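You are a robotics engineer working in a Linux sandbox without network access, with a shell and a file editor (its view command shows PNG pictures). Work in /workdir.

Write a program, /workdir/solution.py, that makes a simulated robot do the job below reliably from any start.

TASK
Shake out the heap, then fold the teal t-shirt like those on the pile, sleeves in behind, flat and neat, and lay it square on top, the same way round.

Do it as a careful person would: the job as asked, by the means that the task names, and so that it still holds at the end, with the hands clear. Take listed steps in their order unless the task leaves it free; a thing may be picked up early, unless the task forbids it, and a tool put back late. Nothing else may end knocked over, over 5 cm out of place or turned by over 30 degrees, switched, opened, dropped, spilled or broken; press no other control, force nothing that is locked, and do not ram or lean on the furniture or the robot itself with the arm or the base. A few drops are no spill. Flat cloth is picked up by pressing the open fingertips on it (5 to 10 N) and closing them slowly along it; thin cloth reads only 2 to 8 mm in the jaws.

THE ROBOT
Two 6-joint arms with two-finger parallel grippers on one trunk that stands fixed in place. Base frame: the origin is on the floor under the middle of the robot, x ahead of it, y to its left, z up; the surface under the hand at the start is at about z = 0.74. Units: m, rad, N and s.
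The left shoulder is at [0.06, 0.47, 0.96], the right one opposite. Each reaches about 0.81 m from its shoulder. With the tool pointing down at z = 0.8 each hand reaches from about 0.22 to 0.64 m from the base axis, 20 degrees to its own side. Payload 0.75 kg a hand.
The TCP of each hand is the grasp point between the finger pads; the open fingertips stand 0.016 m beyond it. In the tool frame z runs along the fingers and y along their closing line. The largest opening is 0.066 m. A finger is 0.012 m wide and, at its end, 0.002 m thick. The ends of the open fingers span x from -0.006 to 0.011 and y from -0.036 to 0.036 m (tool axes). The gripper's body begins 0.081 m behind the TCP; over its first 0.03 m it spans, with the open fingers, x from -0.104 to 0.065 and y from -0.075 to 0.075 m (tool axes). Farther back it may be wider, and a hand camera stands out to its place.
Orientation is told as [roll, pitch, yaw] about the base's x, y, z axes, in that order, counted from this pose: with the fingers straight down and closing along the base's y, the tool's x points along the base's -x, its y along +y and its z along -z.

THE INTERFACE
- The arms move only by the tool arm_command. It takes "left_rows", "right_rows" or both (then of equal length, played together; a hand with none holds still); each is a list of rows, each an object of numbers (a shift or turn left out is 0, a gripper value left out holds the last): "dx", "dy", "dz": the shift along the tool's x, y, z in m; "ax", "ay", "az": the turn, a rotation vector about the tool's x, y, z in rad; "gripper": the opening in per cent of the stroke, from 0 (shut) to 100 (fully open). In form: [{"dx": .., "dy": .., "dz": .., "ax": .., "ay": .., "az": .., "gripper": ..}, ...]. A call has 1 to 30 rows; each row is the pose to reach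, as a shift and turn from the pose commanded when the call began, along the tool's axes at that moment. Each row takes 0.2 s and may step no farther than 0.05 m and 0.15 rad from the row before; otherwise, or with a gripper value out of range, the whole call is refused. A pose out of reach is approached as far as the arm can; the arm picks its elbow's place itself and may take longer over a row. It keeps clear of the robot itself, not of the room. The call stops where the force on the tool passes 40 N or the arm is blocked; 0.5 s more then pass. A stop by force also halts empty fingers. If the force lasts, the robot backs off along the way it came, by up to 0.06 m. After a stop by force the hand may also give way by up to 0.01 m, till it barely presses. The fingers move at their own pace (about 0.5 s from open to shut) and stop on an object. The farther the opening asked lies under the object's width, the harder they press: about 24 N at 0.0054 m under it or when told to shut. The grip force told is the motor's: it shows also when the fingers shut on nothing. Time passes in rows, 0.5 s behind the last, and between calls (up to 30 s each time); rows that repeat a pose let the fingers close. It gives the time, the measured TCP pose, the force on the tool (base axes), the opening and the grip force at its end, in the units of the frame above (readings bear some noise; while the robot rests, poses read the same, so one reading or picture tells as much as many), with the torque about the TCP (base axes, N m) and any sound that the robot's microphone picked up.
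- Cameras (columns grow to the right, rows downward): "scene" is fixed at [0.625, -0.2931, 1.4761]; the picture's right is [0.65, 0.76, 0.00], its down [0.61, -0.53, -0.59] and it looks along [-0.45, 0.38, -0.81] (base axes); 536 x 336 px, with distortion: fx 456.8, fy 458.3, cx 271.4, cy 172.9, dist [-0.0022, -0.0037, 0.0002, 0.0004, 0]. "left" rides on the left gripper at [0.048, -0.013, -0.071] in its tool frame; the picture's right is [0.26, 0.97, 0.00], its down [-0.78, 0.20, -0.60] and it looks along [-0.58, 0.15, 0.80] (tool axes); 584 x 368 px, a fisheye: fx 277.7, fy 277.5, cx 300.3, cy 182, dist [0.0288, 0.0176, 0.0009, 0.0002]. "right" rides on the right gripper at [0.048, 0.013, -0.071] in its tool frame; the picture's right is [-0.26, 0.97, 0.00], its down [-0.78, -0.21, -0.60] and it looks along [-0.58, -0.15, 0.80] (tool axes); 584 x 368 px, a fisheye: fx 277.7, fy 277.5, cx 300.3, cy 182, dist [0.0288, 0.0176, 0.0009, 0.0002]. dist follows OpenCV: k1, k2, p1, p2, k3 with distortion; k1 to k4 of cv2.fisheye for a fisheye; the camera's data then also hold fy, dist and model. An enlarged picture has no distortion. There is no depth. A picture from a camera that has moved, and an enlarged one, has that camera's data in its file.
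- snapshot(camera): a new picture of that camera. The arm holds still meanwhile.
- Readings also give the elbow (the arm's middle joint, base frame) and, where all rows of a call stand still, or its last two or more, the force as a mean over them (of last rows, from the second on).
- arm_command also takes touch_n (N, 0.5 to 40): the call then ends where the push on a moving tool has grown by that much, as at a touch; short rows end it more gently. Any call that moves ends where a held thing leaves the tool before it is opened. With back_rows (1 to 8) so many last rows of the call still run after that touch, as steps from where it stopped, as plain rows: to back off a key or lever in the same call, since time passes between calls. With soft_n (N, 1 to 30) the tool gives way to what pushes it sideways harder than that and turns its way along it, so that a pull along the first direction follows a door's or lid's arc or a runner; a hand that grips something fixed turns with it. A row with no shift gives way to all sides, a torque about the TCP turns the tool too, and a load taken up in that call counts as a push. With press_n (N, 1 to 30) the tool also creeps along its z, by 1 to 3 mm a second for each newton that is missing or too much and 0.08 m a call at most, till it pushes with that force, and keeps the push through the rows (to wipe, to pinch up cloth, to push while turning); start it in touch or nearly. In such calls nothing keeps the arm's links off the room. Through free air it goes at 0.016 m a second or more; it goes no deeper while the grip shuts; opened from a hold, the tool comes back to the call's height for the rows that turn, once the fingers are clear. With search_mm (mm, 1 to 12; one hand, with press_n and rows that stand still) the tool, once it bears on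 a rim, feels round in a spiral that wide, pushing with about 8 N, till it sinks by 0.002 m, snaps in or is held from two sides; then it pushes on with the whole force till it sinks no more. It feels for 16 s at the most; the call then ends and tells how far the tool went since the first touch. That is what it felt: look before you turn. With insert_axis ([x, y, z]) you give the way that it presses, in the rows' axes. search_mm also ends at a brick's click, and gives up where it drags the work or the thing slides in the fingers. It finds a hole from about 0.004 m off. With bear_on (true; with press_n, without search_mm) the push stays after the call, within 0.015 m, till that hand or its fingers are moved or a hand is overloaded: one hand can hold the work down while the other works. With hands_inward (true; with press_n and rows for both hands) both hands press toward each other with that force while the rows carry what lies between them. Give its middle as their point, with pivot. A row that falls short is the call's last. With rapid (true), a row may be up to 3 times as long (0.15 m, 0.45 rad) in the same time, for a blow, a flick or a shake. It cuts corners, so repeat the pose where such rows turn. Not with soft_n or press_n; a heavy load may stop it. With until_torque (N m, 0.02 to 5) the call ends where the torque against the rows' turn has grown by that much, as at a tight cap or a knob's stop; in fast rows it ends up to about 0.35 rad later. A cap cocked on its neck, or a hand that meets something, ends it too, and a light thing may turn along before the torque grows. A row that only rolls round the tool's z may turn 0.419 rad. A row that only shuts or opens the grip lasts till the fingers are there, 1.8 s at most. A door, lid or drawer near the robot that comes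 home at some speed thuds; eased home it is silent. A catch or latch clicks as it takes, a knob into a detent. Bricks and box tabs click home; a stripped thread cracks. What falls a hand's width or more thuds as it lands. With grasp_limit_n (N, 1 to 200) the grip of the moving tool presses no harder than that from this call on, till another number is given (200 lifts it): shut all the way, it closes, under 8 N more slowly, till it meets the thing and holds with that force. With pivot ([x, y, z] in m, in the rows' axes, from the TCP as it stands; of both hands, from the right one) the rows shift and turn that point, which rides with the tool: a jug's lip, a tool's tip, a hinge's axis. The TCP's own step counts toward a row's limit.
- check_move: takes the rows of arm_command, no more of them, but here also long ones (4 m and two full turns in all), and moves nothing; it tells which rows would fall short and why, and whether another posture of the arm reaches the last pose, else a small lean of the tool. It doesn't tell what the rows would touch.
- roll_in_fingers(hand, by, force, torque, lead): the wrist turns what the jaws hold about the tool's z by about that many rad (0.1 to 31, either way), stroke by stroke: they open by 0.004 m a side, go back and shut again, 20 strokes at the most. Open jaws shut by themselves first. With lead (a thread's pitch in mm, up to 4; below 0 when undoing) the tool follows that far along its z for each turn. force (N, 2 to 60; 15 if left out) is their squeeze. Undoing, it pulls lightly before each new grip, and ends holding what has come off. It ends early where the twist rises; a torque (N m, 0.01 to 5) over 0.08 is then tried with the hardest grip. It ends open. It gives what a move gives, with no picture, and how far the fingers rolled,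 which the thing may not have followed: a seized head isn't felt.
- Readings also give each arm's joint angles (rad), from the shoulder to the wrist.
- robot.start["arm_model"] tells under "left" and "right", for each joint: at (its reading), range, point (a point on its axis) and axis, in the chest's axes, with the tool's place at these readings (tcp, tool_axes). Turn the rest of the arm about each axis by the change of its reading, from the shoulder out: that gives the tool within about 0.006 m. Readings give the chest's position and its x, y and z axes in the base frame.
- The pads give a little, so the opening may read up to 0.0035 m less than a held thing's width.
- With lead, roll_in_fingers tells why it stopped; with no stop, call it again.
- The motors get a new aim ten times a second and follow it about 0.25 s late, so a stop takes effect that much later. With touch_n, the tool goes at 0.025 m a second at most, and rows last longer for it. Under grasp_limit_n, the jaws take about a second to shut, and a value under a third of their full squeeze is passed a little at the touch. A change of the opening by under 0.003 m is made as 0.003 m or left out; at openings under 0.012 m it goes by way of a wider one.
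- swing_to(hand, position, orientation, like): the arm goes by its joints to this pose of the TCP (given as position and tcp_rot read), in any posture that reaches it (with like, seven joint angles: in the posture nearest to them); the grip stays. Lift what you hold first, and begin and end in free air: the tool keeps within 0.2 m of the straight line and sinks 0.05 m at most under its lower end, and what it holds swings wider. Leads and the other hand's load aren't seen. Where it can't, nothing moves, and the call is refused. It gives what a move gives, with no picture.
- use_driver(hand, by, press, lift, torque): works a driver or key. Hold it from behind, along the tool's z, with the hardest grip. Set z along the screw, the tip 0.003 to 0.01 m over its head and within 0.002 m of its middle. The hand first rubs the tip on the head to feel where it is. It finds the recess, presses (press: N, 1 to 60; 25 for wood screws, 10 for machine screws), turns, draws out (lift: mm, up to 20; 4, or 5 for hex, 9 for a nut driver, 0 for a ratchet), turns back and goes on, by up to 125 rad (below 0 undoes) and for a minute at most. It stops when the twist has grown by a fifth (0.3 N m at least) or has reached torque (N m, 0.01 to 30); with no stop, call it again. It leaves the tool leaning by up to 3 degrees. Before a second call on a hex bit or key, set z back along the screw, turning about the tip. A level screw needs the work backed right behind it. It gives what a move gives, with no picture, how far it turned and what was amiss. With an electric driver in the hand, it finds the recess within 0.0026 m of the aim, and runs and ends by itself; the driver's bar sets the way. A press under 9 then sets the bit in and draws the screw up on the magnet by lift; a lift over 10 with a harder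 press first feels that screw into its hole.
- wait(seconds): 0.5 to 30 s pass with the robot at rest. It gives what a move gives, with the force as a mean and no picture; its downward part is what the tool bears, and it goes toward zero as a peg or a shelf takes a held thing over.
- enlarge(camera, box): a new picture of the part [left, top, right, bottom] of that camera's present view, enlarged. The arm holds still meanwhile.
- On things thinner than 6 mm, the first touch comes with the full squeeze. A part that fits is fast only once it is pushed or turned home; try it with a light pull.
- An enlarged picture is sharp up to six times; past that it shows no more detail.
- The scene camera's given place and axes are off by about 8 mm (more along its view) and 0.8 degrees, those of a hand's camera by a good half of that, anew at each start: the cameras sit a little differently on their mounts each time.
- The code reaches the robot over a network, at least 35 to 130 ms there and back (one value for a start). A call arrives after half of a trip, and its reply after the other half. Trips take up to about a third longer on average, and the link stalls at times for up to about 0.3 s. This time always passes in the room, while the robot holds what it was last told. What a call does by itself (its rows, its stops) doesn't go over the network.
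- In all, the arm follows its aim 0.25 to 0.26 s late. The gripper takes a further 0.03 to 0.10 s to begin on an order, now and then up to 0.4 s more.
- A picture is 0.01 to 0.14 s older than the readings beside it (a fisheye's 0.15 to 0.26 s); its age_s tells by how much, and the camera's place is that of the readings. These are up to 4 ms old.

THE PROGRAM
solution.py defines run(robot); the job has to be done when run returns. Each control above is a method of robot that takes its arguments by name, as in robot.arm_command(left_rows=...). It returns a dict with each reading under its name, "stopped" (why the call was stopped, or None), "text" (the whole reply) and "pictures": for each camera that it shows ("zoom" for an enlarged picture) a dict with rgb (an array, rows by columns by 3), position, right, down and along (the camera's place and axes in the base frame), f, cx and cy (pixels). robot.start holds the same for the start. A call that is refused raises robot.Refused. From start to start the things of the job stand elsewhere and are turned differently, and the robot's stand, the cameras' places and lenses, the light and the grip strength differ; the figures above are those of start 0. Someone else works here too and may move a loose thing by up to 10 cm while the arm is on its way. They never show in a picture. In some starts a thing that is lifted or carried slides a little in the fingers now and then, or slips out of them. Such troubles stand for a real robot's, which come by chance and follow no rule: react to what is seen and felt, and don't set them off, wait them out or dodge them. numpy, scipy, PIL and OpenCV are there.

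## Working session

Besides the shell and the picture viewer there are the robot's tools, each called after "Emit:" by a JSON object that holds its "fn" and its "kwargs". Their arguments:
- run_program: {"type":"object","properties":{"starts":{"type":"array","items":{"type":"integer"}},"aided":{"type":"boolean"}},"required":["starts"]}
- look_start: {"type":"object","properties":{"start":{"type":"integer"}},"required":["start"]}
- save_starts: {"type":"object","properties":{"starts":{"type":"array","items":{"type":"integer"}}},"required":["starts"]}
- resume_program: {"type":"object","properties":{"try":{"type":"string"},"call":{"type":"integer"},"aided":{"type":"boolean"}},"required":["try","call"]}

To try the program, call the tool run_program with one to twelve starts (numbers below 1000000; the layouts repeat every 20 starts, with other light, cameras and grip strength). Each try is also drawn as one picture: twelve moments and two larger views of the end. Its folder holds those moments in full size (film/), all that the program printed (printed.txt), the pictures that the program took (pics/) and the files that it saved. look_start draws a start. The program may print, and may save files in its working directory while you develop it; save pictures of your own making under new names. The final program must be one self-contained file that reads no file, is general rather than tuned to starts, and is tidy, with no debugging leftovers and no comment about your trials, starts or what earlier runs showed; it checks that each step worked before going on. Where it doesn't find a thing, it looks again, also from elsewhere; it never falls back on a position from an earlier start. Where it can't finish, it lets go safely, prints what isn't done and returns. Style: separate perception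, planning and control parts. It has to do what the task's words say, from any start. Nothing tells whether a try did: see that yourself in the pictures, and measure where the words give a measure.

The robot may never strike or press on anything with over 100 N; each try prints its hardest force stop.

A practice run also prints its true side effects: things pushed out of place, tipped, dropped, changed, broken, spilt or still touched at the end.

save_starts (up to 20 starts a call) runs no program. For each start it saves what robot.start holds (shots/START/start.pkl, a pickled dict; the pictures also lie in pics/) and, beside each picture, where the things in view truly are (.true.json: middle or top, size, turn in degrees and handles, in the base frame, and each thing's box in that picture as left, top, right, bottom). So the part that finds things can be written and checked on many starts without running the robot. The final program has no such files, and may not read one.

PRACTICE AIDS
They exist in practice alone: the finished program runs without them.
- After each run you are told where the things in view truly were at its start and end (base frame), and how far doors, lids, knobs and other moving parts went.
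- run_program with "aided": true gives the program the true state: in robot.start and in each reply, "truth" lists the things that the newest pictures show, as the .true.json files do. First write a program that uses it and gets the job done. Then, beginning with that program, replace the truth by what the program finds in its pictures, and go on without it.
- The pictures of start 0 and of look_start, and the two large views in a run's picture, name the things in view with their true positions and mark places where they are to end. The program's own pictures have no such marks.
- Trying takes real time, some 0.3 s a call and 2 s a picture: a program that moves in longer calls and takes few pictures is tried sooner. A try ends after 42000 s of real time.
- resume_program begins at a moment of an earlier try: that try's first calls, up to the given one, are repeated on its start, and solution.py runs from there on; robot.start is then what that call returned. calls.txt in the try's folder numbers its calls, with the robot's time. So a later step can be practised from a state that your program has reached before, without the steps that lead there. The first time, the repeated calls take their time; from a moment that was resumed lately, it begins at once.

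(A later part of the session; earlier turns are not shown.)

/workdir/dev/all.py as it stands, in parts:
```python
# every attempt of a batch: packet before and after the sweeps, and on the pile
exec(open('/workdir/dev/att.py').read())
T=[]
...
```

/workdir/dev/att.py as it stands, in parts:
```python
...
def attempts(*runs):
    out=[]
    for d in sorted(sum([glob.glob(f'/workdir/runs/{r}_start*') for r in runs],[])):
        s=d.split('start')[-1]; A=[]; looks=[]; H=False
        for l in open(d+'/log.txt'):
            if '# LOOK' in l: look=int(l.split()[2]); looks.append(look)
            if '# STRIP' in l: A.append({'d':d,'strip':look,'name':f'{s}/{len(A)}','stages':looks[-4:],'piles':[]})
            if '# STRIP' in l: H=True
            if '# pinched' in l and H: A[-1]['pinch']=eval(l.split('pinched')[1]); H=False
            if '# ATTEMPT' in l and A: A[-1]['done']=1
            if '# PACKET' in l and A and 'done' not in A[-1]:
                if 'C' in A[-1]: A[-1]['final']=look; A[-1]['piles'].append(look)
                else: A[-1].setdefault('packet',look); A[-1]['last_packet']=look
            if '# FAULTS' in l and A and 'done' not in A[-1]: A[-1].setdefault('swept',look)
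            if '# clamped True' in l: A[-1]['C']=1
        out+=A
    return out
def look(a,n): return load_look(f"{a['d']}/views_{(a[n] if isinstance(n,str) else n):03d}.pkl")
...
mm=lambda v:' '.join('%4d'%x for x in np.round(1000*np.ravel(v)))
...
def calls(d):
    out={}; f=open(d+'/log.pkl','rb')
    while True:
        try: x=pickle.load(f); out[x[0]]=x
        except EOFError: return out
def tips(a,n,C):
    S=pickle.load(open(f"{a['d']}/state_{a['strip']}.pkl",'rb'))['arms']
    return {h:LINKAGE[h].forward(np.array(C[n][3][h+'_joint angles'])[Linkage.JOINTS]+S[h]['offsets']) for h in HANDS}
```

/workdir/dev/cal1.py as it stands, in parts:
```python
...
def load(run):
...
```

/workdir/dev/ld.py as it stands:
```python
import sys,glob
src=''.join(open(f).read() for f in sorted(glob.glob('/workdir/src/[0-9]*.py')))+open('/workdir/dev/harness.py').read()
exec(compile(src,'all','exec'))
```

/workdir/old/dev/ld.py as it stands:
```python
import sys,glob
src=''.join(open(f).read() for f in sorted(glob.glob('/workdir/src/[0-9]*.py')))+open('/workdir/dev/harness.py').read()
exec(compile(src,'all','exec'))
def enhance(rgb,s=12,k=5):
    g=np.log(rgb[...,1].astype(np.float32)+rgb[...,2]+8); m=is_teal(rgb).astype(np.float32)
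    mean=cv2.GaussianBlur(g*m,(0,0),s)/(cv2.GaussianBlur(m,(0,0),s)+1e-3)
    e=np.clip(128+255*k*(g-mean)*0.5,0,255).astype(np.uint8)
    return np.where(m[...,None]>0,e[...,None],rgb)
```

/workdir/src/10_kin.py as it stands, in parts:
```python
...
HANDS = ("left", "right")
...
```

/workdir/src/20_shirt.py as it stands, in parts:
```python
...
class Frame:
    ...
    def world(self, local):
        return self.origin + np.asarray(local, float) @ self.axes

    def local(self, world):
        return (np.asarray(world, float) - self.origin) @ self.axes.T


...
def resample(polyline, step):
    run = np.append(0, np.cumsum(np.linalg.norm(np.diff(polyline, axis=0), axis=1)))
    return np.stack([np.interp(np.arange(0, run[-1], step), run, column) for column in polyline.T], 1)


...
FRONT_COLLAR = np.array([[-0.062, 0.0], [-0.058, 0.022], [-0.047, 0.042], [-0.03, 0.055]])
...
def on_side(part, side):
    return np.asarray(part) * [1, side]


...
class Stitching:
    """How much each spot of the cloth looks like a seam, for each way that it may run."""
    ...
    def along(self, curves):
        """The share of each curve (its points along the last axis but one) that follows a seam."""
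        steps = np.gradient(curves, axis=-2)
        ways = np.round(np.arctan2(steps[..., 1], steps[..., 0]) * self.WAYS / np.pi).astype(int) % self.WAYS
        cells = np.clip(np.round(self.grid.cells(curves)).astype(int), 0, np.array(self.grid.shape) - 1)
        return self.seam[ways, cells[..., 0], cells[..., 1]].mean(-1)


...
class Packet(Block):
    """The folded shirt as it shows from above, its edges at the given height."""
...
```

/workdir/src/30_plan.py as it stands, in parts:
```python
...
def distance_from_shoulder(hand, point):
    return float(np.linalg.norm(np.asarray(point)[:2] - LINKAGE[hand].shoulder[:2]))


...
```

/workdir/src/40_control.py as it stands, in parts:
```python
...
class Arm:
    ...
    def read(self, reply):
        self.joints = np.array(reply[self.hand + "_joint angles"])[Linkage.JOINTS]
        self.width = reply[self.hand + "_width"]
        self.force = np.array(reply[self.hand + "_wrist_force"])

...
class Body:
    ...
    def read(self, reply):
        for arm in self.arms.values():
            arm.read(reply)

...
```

```bash
cd /workdir && cat > dev/land.py <<'E'
exec(open('/workdir/dev/att.py').read())
for a in attempts(*sys.argv[1:]):
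    if not a['piles']: continue
    C=calls(a['d']); n0,n1=a['last_packet'],a['piles'][0]
    top=lambda n:max((x for x in pickle.load(open(f"{a['d']}/views_{n:03d}.pkl",'rb'))[1] if x['name'].startswith('folded')),key=lambda x:x['centre'][2])
    t0,t1=top(n0),top(n1)
    k=max(k for k in range(n0,n1) if 'left_rows' in C[k][2] and abs(C[k][2]['left_rows'][0].get('gripper',0)-53.03)<0.1)
    T=tips(a,k-1,C); p=look(a,'last_packet')[2]
    print(a['name'],'moved',mm(np.subtract(t1['centre'],t0['centre'])[:2]),t1['yaw']-t0['yaw'],'h',mm(p.height),*[f"| {mm([*p.local(T[h][0][:2]),T[h][0][2]-0.74])} tilt {np.arccos(-T[h][1][2,2]):.2f} F {C[k-1][3][h+'_wrist_force']}" for h in HANDS],mm(distance_from_shoulder('right',T['right'][0])))
E
python3 dev/land.py 057 060
```

```text
84/0 moved    0    0 0.0 h   34 |   37   51   64 tilt 0.80 F [-1.5, -0.7, 0.5] |   40  -68   61 tilt 0.80 F [-4.3, -4.2, 1.1]  740
85/0 moved    3  -13 2.0 h   38 |   43   56   65 tilt 0.80 F [-2.8, -0.7, 0.6] |   44  -57   67 tilt 0.95 F [-1.3, -0.3, 0.6]  762
86/0 moved    0    0 0.0 h   42 |   48   56   70 tilt 0.80 F [-2.2, 0.2, 0.4] |   50  -54   73 tilt 1.01 F [0.2, 1.6, 0.7]  768
87/1 moved    0    0 0.0 h   34 |   47   50   63 tilt 0.81 F [-3.5, -2.4, 0.6] |   47  -51   68 tilt 0.87 F [0.4, 2.8, 1.5]  757
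88/0 moved    0    0 0.0 h   40 |   42   72   69 tilt 0.80 F [-2.4, 0.0, 0.9] |   44  -51   71 tilt 0.89 F [-0.3, -1.4, 1.2]  762
89/0 moved    0   -1 0.0 h   36 |   48   49   61 tilt 0.81 F [-3.1, -0.6, 0.7] |   49  -54   69 tilt 0.96 F [0.4, 1.2, 1.0]  763
90/0 moved    0    0 0.0 h   36 |   52   62   62 tilt 0.80 F [-1.8, -0.7, 1.6] |   52  -73   63 tilt 0.95 F [0.5, 0.9, 0.2]  756
91/0 moved    0    0 0.0 h   40 |   51   58   69 tilt 0.80 F [-2.1, -0.3, 1.3] |   56  -67   71 tilt 0.98 F [0.7, 0.3, 0.8]  767
98/1 moved    0    0 0.0 h   34 |   43   51   62 tilt 0.81 F [-1.6, -1.2, 0.6] |   44  -61   57 tilt 0.90 F [0.6, 2.5, 0.6]  753
99/1 moved   -6  -22 8.0 h   38 |   43   64   68 tilt 0.80 F [-2.4, -0.6, 0.9] |   47  -66   63 tilt 0.85 F [1.5, 2.3, 0.1]  749
100/0 moved    1   -1 -1.0 h   36 |   39   58   64 tilt 0.80 F [-1.5, -1.0, 1.4] |   34  -64   66 tilt 0.96 F [0.1, 1.6, 0.8]  762
101/0 moved    1  -17 4.0 h   36 |   51   57   68 tilt 0.81 F [-2.7, -1.1, 1.9] |   50  -65   67 tilt 0.97 F [0.9, 1.1, 1.2]  763
102/1 moved    0    0 0.0 h   32 |   48   40   61 tilt 0.80 F [-5.5, -0.4, 0.6] |   52  -44   63 tilt 0.99 F [2.1, 3.6, 0.6]  761
103/0 moved    0   -1 -1.0 h   40 |   53   56   69 tilt 0.80 F [-1.6, -1.1, 1.1] |   48  -69   70 tilt 0.93 F [-0.2, 1.4, 1.6]  760
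105/0 moved   -5    9 2.0 h   38 |   45   49   65 tilt 0.81 F [-1.8, -0.8, 1.3] |   37  -57   66 tilt 0.83 F [1.4, 2.4, 0.4]  749
110/1 moved    0   -1 0.0 h   32 |   39   52   60 tilt 0.80 F [-0.9, -1.4, 0.6] |   29  -57   61 tilt 0.92 F [0.6, 2.8, 0.4]  752
119/1 moved    0    0 0.0 h   38 |   44   54   68 tilt 0.80 F [-1.9, -1.0, 1.7] |   38  -57   71 tilt 0.86 F [0.0, 0.4, 0.4]  756
93/0 moved    0   -2 -1.0 h   38 |   50   64   67 tilt 0.80 F [-2.0, 0.6, 1.7] |   50  -66   55 tilt 0.96 F [4.0, 5.4, -1.9]  763
96/0 moved    1   -1 -1.0 h   34 |   50   54   62 tilt 0.80 F [-3.3, -0.4, 1.3] |   49  -55   68 tilt 0.96 F [0.5, 1.2, 1.2]  763
97/1 moved   -4    5 0.0 h   38 |   46   61   66 tilt 0.80 F [-3.1, -0.6, 0.7] |   45  -61   67 tilt 0.96 F [0.2, 2.7, 1.4]  765
```

```bash
cd /workdir && cat > /tmp/a.py <<'E'
exec(open('/workdir/dev/att.py').read())
for a in attempts('060','057'):
  for k in ('packet','swept','final'):
    if k not in a or (k=='swept' and a[k]==a['packet']) or (k=='packet' and '060' in a['d'] and a['name'][-1]=='1'): continue
    V,c,p,t,x=look(a,k); h=x['height']; pk=Packet(V,c,p.axes[0] if k=='final' else np.array([1.,0]),h)
    base=resample(np.vstack([on_side(FRONT_COLLAR, -1)[:0:-1], FRONT_COLLAR]), 0.004)
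    places = np.mgrid[-0.02:0.021:0.004, -0.04:0.041:0.004].reshape(2, -1).T + [pk.length / 2, 0]
    St=Stitching(V,c,h-0.008); sc=[(1,1),(0.8,1),(1,0.85),(0.8,0.85)]
    S=np.array([St.along(pk.world(base*s+places[:,None])) for s in sc]); m=S.max(0)
    print(a['name'],k[:5],'cr %4.1f'%(1e4*pk.creases),'old %.2f'%pk.collar,mm(pk.collar_offset),'new',S.max(1).round(2),mm(places[m>m.max()-0.03].mean(0)-[pk.length/2,0]),'true neck',mm(pk.local(t['neck'][:2])-[pk.length/2,0]),'print',mm(pk.local(c.printed.mean(0))-[pk.length/2,0]))
E
python3 /tmp/a.py
```

```text
84/0 packe cr  0.1 old 0.48   10 new [0.48 0.44 0.59 0.49]   14   14 true neck   -3   13 print -130   -2
84/0 final cr  0.8 old 0.27   19 new [0.27 0.37 0.4  0.4 ]   15   23 true neck   -6   12 print -125    9
85/0 packe cr  0.6 old 0.73    4 new [0.73 0.54 0.7  0.71]    2    2 true neck   -2    6 print -140   -6
85/0 final cr  4.1 old 0.68   19 new [0.68 0.62 0.6  0.71]   -2   18 true neck    4   25 print -135   29
86/0 packe cr  0.3 old 0.59    8 new [0.59 0.5  0.66 0.62]   15   -7 true neck   -5    3 print -131   -3
86/0 final cr  0.3 old 0.63    6 new [0.63 0.72 0.61 0.85]   16    0 true neck  -12   10 print -136   -1
87/0 packe cr 13.9 old 0.32   39 new [0.32 0.42 0.32 0.46]   18   11 true neck  -47  -14 print -120    1
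87/1 packe cr  3.4 old 0.57    8 new [0.57 0.52 0.74 0.59]   -1   -7 true neck   -8   -9 print -145    4
87/1 final cr  3.2 old 0.63    6 new [0.63 0.57 0.73 0.77]   -4    6 true neck    1   -2 print -142    6
88/0 packe cr  0.1 old 0.35    5 new [0.35 0.6  0.53 0.57]   19    4 true neck    0    0 print -131  -10
88/0 final cr  0.1 old 0.39    2 new [0.39 0.46 0.56 0.51]   11    1 true neck    0    0 print -134   -6
89/0 packe cr  0.5 old 0.63    1 new [0.63 0.55 0.63 0.62]   10    1 true neck   -5   -5 print -137   -2
89/0 final cr  0.9 old 0.72   18 new [0.72 0.71 0.68 0.75]    3   18 true neck   -5   11 print -141    6
90/0 packe cr  0.1 old 0.70    6 new [0.7  0.47 0.73 0.66]   14   -6 true neck   -3  -13 print -130   -4
90/0 final cr  0.2 old 0.39   14 new [0.39 0.55 0.56 0.6 ]   18  -18 true neck   -1  -25 print -127  -14
91/0 packe cr  0.5 old 0.59    6 new [0.59 0.65 0.6  0.75]    2   -6 true neck   -4  -10 print -139   -6
91/0 final cr  0.2 old 0.57    6 new [0.57 0.52 0.53 0.56]   13    6 true neck    5    1 print -134   -5
92/0 packe cr 13.0 old 0.43   33 new [0.43 0.57 0.48 0.51]  -10   21 true neck  -60  -15 print -115    1
95/0 packe cr  0.1 old 0.62   13 new [0.62 0.52 0.56 0.61]    9  -12 true neck   -3  -16 print -135  -19
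98/0 packe cr 12.2 old 0.27   14 new [0.27 0.35 0.36 0.31]   19   -5 true neck  -50   -2 print -106  -13
98/1 packe cr  0.1 old 0.44    5 new [0.44 0.4  0.49 0.4 ]   14   -8 true neck   -4    0 print -136   -1
98/1 final cr  2.0 old 0.51   10 new [0.51 0.57 0.49 0.67]    3    7 true neck   -5   10 print -137   -1
99/0 packe cr 12.1 old 0.39   36 new [0.39 0.35 0.29 0.44]    2   38 true neck  -67    1 print -112  -19
99/1 packe cr  8.7 old 0.34   19 new [0.34 0.38 0.35 0.4 ]   -9   15 true neck  -58  -21 print -116    3
99/1 final cr 13.6 old 0.26   37 new [0.26 0.35 0.24 0.39]   18    9 true neck  -13   11 print -129   22
100/0 packe cr 14.5 old 0.34   31 new [0.34 0.34 0.25 0.35]    8  -34 true neck  -93    3 print -114    5
100/0 swept cr  0.1 old 0.41    2 new [0.41 0.51 0.39 0.5 ]    7    1 true neck   -2  -11 print -136    2
100/0 final cr  0.1 old 0.20   17 new [0.2  0.48 0.39 0.42]   20    2 true neck   -5   -6 print -140    6
101/0 packe cr 13.3 old 0.32   30 new [0.32 0.24 0.38 0.29]  -20   40 true neck -103  -13 print -114  -13
101/0 swept cr  0.4 old 0.47   16 new [0.47 0.54 0.6  0.58]   13  -17 true neck  -14  -11 print -135   -9
101/0 final cr  2.1 old 0.59    2 new [0.59 0.51 0.66 0.62]   17   -1 true neck  -14   -2 print -132    5
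102/0 packe cr 11.1 old 0.35   14 new [0.35 0.26 0.27 0.38]   10   15 true neck -113   -2 print -120   -9
102/1 swept cr  0.2 old 0.52    5 new [0.52 0.45 0.51 0.57]    7   -7 true neck   -7   -6 print -134   -5
102/1 final cr  0.8 old 0.81   10 new [0.81 0.71 0.8  0.77]    5    8 true neck  -16    0 print -145    4
103/0 packe cr 13.2 old 0.50   32 new [0.5  0.51 0.55 0.52]   -4   33 true neck  -77    4 print -113   -5
103/0 swept cr  0.8 old 0.57   10 new [0.57 0.47 0.69 0.6 ]    6   -8 true neck    0   -3 print -141   -7
103/0 final cr  0.1 old 0.73    2 new [0.73 0.54 0.83 0.79]   13   -1 true neck    5    0 print -136    0
105/0 packe cr 12.6 old 0.32   22 new [0.32 0.28 0.42 0.3 ]  -14   32 true neck  -84  -22 print -119    0
105/0 swept cr  0.7 old 0.34    3 new [0.34 0.32 0.49 0.43]    6   -6 true neck   -9  -16 print -144    1
105/0 final cr  0.7 old 0.60    5 new [0.6  0.48 0.5  0.66]    4   -6 true neck    8  -17 print -138    3
110/0 packe cr 13.6 old 0.37   16 new [0.37 0.34 0.47 0.39]  -13   34 true neck  -83   -8 print -111  -11
110/0 swept cr  0.3 old 0.65   18 new [0.65 0.57 0.54 0.66]   13  -16 true neck   -1  -20 print -136  -11
110/1 swept cr  0.3 old 0.64    2 new [0.64 0.64 0.62 0.65]    1   -1 true neck    2   -7 print -143  -10
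110/1 final cr  0.1 old 0.62    7 new [0.62 0.61 0.52 0.69]    3    8 true neck   -8    5 print -138   -7
112/0 packe cr 12.0 old 0.41   27 new [0.41 0.32 0.49 0.36]  -14   36 true neck  -82   15 print -112   -4
119/0 packe cr 15.6 old 0.36    7 new [0.36 0.28 0.35 0.33]   -9    6 true neck  -96    7 print -114  -13
119/0 swept cr  0.3 old 0.58   11 new [0.58 0.51 0.69 0.75]   20   -4 true neck   -5  -12 print -136  -12
119/1 swept cr  0.3 old 0.47    2 new [0.47 0.54 0.5  0.53]    5    3 true neck    1    2 print -139   -3
119/1 final cr  1.4 old 0.66    2 new [0.66 0.62 0.89 0.76]    5   -3 true neck    1    0 print -135    2
93/0 packe cr 15.7 old 0.34   34 new [0.34 0.25 0.33 0.27]  -17   34 true neck  -91   -4 print -111    4
93/0 swept cr  0.1 old 0.39   10 new [0.39 0.68 0.33 0.77]   20  -12 true neck    1   -9 print -129    4
93/0 final cr  0.5 old 0.36   24 new [0.36 0.42 0.56 0.59]   16   14 true neck   -8    5 print -137   13
94/0 packe cr 10.8 old 0.24   36 new [0.24 0.19 0.24 0.23]  -11   29 true neck  -98   -6 print -117   -6
94/0 swept cr  0.6 old 0.36   11 new [0.36 0.44 0.3  0.41]   20  -10 true neck   -6  -15 print -142   -3
94/1 swept cr  0.6 old 0.26    9 new [0.26 0.48 0.42 0.51]   20    2 true neck   -5   -6 print -139   -8
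96/0 packe cr  8.3 old 0.36   38 new [0.36 0.35 0.35 0.4 ]    1  -37 true neck  -58    9 print -111  -11
96/0 swept cr  0.4 old 0.53    1 new [0.53 0.42 0.47 0.49]   19    1 true neck    1   -3 print -132  -11
96/0 final cr  0.7 old 0.77   12 new [0.77 0.58 0.92 0.85]    6    9 true neck   -7    6 print -143   -5
97/0 packe cr 16.4 old 0.23    4 new [0.23 0.23 0.32 0.28]  -17    8 true neck -105  -25 print -129   -8
97/1 swept cr  0.4 old 0.31    7 new [0.31 0.4  0.53 0.44]   11   -3 true neck    0   -7 print -135   -5
97/1 final cr  0.2 old 0.59    0 new [0.59 0.56 0.65 0.64]    9   -1 true neck    2    0 print -136   -4
```

```bash
cd /workdir && wc -l src/*.py && cat src/00*.py src/10_kin.py
```

```text
  153 src/10_kin.py
  224 src/15_vision.py
  415 src/20_shirt.py
  506 src/30_plan.py
  197 src/40_control.py
  305 src/45_hands.py
  203 src/50_job.py
 2003 total
import contextlib
import itertools

import cv2
import numpy as np
from scipy import ndimage
from scipy.optimize import least_squares
from scipy.spatial.transform import Rotation

TABLE_Z = 0.74
HANDS = ("left", "right")


class Trouble(Exception):
    """A step did not work out."""


# ======================================================================================
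# Geometry and kinematics
# ======================================================================================

TOOL_DOWN = np.diag([-1.0, 1.0, -1.0])
TIP = 0.016  # the fingertips stand this far beyond the TCP
UP = np.array([0.0, 0.0, 1.0])


def unit(v):
    v = np.asarray(v, float)
    return v / max(np.linalg.norm(v), 1e-12)


def heading(v):
    return float(np.arctan2(v[1], v[0]))


def direction(angle):
    return np.array([np.cos(angle), np.sin(angle)])


def normal(v):
    """The plane vector v turned a quarter turn to the left."""
    return np.array([-v[1], v[0]])


def wrap(angle, period=2 * np.pi):
    return (angle + period / 2) % period - period / 2


def above(xy, height):
    return np.array([xy[0], xy[1], TABLE_Z + height])


def rot_y(a):
    c, s = np.cos(a), np.sin(a)
    return np.array([[c, 0, s], [0, 1, 0], [-s, 0, c]])


def rot_z(a):
    c, s = np.cos(a), np.sin(a)
    return np.array([[c, -s, 0], [s, c, 0], [0, 0, 1]])


def rot_about(vector):
    return cv2.Rodrigues(np.asarray(vector, float))[0]


def rot_vector(matrix):
    return Rotation.from_matrix(matrix).as_rotvec()


def tool_axes(yaw, lean=0.0):
    """Fingers down, leaning toward the heading yaw, closing level and across it."""
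    return rot_z(yaw) @ rot_y(-lean) @ TOOL_DOWN


class Linkage:
    """Kinematics of one arm. A pose is the place of the fingertips and the tool axes."""

    UPPER, CRANK, FOREARM, HAND = 0.3, 0.06, 0.3, 0.1997 + TIP
    JOINTS = [0, 1, 3, 4, 5, 6]  # the readings that belong to real joints
    LOW = np.array([-2.9, -1.7, 0.5, -2.6, 0.12, -2.95])
    HIGH = np.array([2.9, 1.19, 3.0, 2.6, 2.08, 2.95])

    def __init__(self, hand):
        self.sense = -1.0 if hand == "left" else 1.0
        self.shoulder = np.array([0.06, -0.47 * self.sense, 0.96])

    def frames(self, q):
        """Elbow, wrist, fingertips and tool axes at the joint angles q."""
        upper = rot_z(self.sense * q[0]) @ rot_y(q[1])
        elbow = self.shoulder + upper @ [self.CRANK, 0, self.UPPER]
        fore = upper @ rot_y(q[2])
        wrist = elbow + fore[:, 2] * self.FOREARM
        axes = fore @ rot_z(self.sense * q[3]) @ rot_y(q[4]) @ rot_z(self.sense * q[5])
        return elbow, wrist, wrist + axes[:, 2] * self.HAND, axes

    def forward(self, q):
        return self.frames(q)[2:]

    def inverse(self, position, axes):
        w = position - axes[:, 2] * self.HAND - self.shoulder
        upper, crank = np.hypot(self.UPPER, self.CRANK), np.arctan2(self.CRANK, self.UPPER)
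        cosine = (w @ w - upper ** 2 - self.FOREARM ** 2) / (2 * upper * self.FOREARM)
        bend = np.arccos(np.clip(cosine, -1, 1))
        rise = np.arctan2(np.hypot(w[0], w[1]), w[2]) - np.arctan2(
            self.FOREARM * np.sin(bend), upper + self.FOREARM * np.cos(bend))
        yaw = heading(w)
        m = (rot_z(yaw) @ rot_y(rise + bend)).T @ axes
        return np.array([self.sense * yaw, rise - crank, bend + crank,
                         self.sense * np.arctan2(m[1, 2], m[0, 2]),
                         np.arccos(np.clip(m[2, 2], -1, 1)),
                         self.sense * np.arctan2(m[2, 1], -m[2, 0])])

    def reaches(self, position, axes):
        q = self.inverse(position, axes)
        return bool(np.all(q > self.LOW) and np.all(q < self.HIGH))

    def lean_to_reach(self, position, axes):
        """The tool axes, leaned away from the shoulder just as far as the position needs."""
        least_bend = self.LOW[2] + np.interp(position[2] - TABLE_Z, [0.1, 0.3], [0.0, 0.35])

        def stretched(candidate):
            q = self.inverse(position, candidate)
            return q[2] < least_bend or q[1] > self.HIGH[1] or q[4] > self.HIGH[4]

        if not stretched(axes):
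            return axes
        outward = unit(position - self.shoulder)
        turn = unit(np.cross(axes[:, 2], outward)) * np.arccos(axes[:, 2] @ outward)
        low, high = 0.0, next((share for share in np.arange(0.1, 0.95, 0.1)
                               if not stretched(rot_about(turn * share) @ axes)), 0.7)
        for _ in range(8):
            middle = (low + high) / 2
            low, high = (middle, high) if stretched(rot_about(turn * middle) @ axes) else (low, middle)
        return rot_about(turn * high) @ axes

    def give(self, point):
        """How far the fingertips at this point of the table yield to each newton from below."""
        return 0.0042 * float(np.sum((point - self.shoulder[:2]) ** 2))

    def sag(self, q):
        """How far the soft shoulder and elbow yield to the weight of the arm."""
        elbow, wrist, tip, _ = self.frames(q)
        outward = np.append(direction(self.sense * q[0]), 0)
        levers = np.array([(self.shoulder + elbow) / 2, (elbow + wrist) / 2,
                           wrist + 0.417 * (tip - wrist)]) @ outward
        weights = np.array([7.8, 5.9, 7.4])
        at_shoulder = weights @ (levers - self.shoulder @ outward)
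        at_elbow = weights[1:] @ (levers[1:] - elbow @ outward)
        return np.array([0, 0.0034 * at_shoulder, 0.0022 * at_elbow, 0, 0, 0])


LINKAGE = {hand: Linkage(hand) for hand in HANDS}cat: 'src/00*.py': No such file or directory
```

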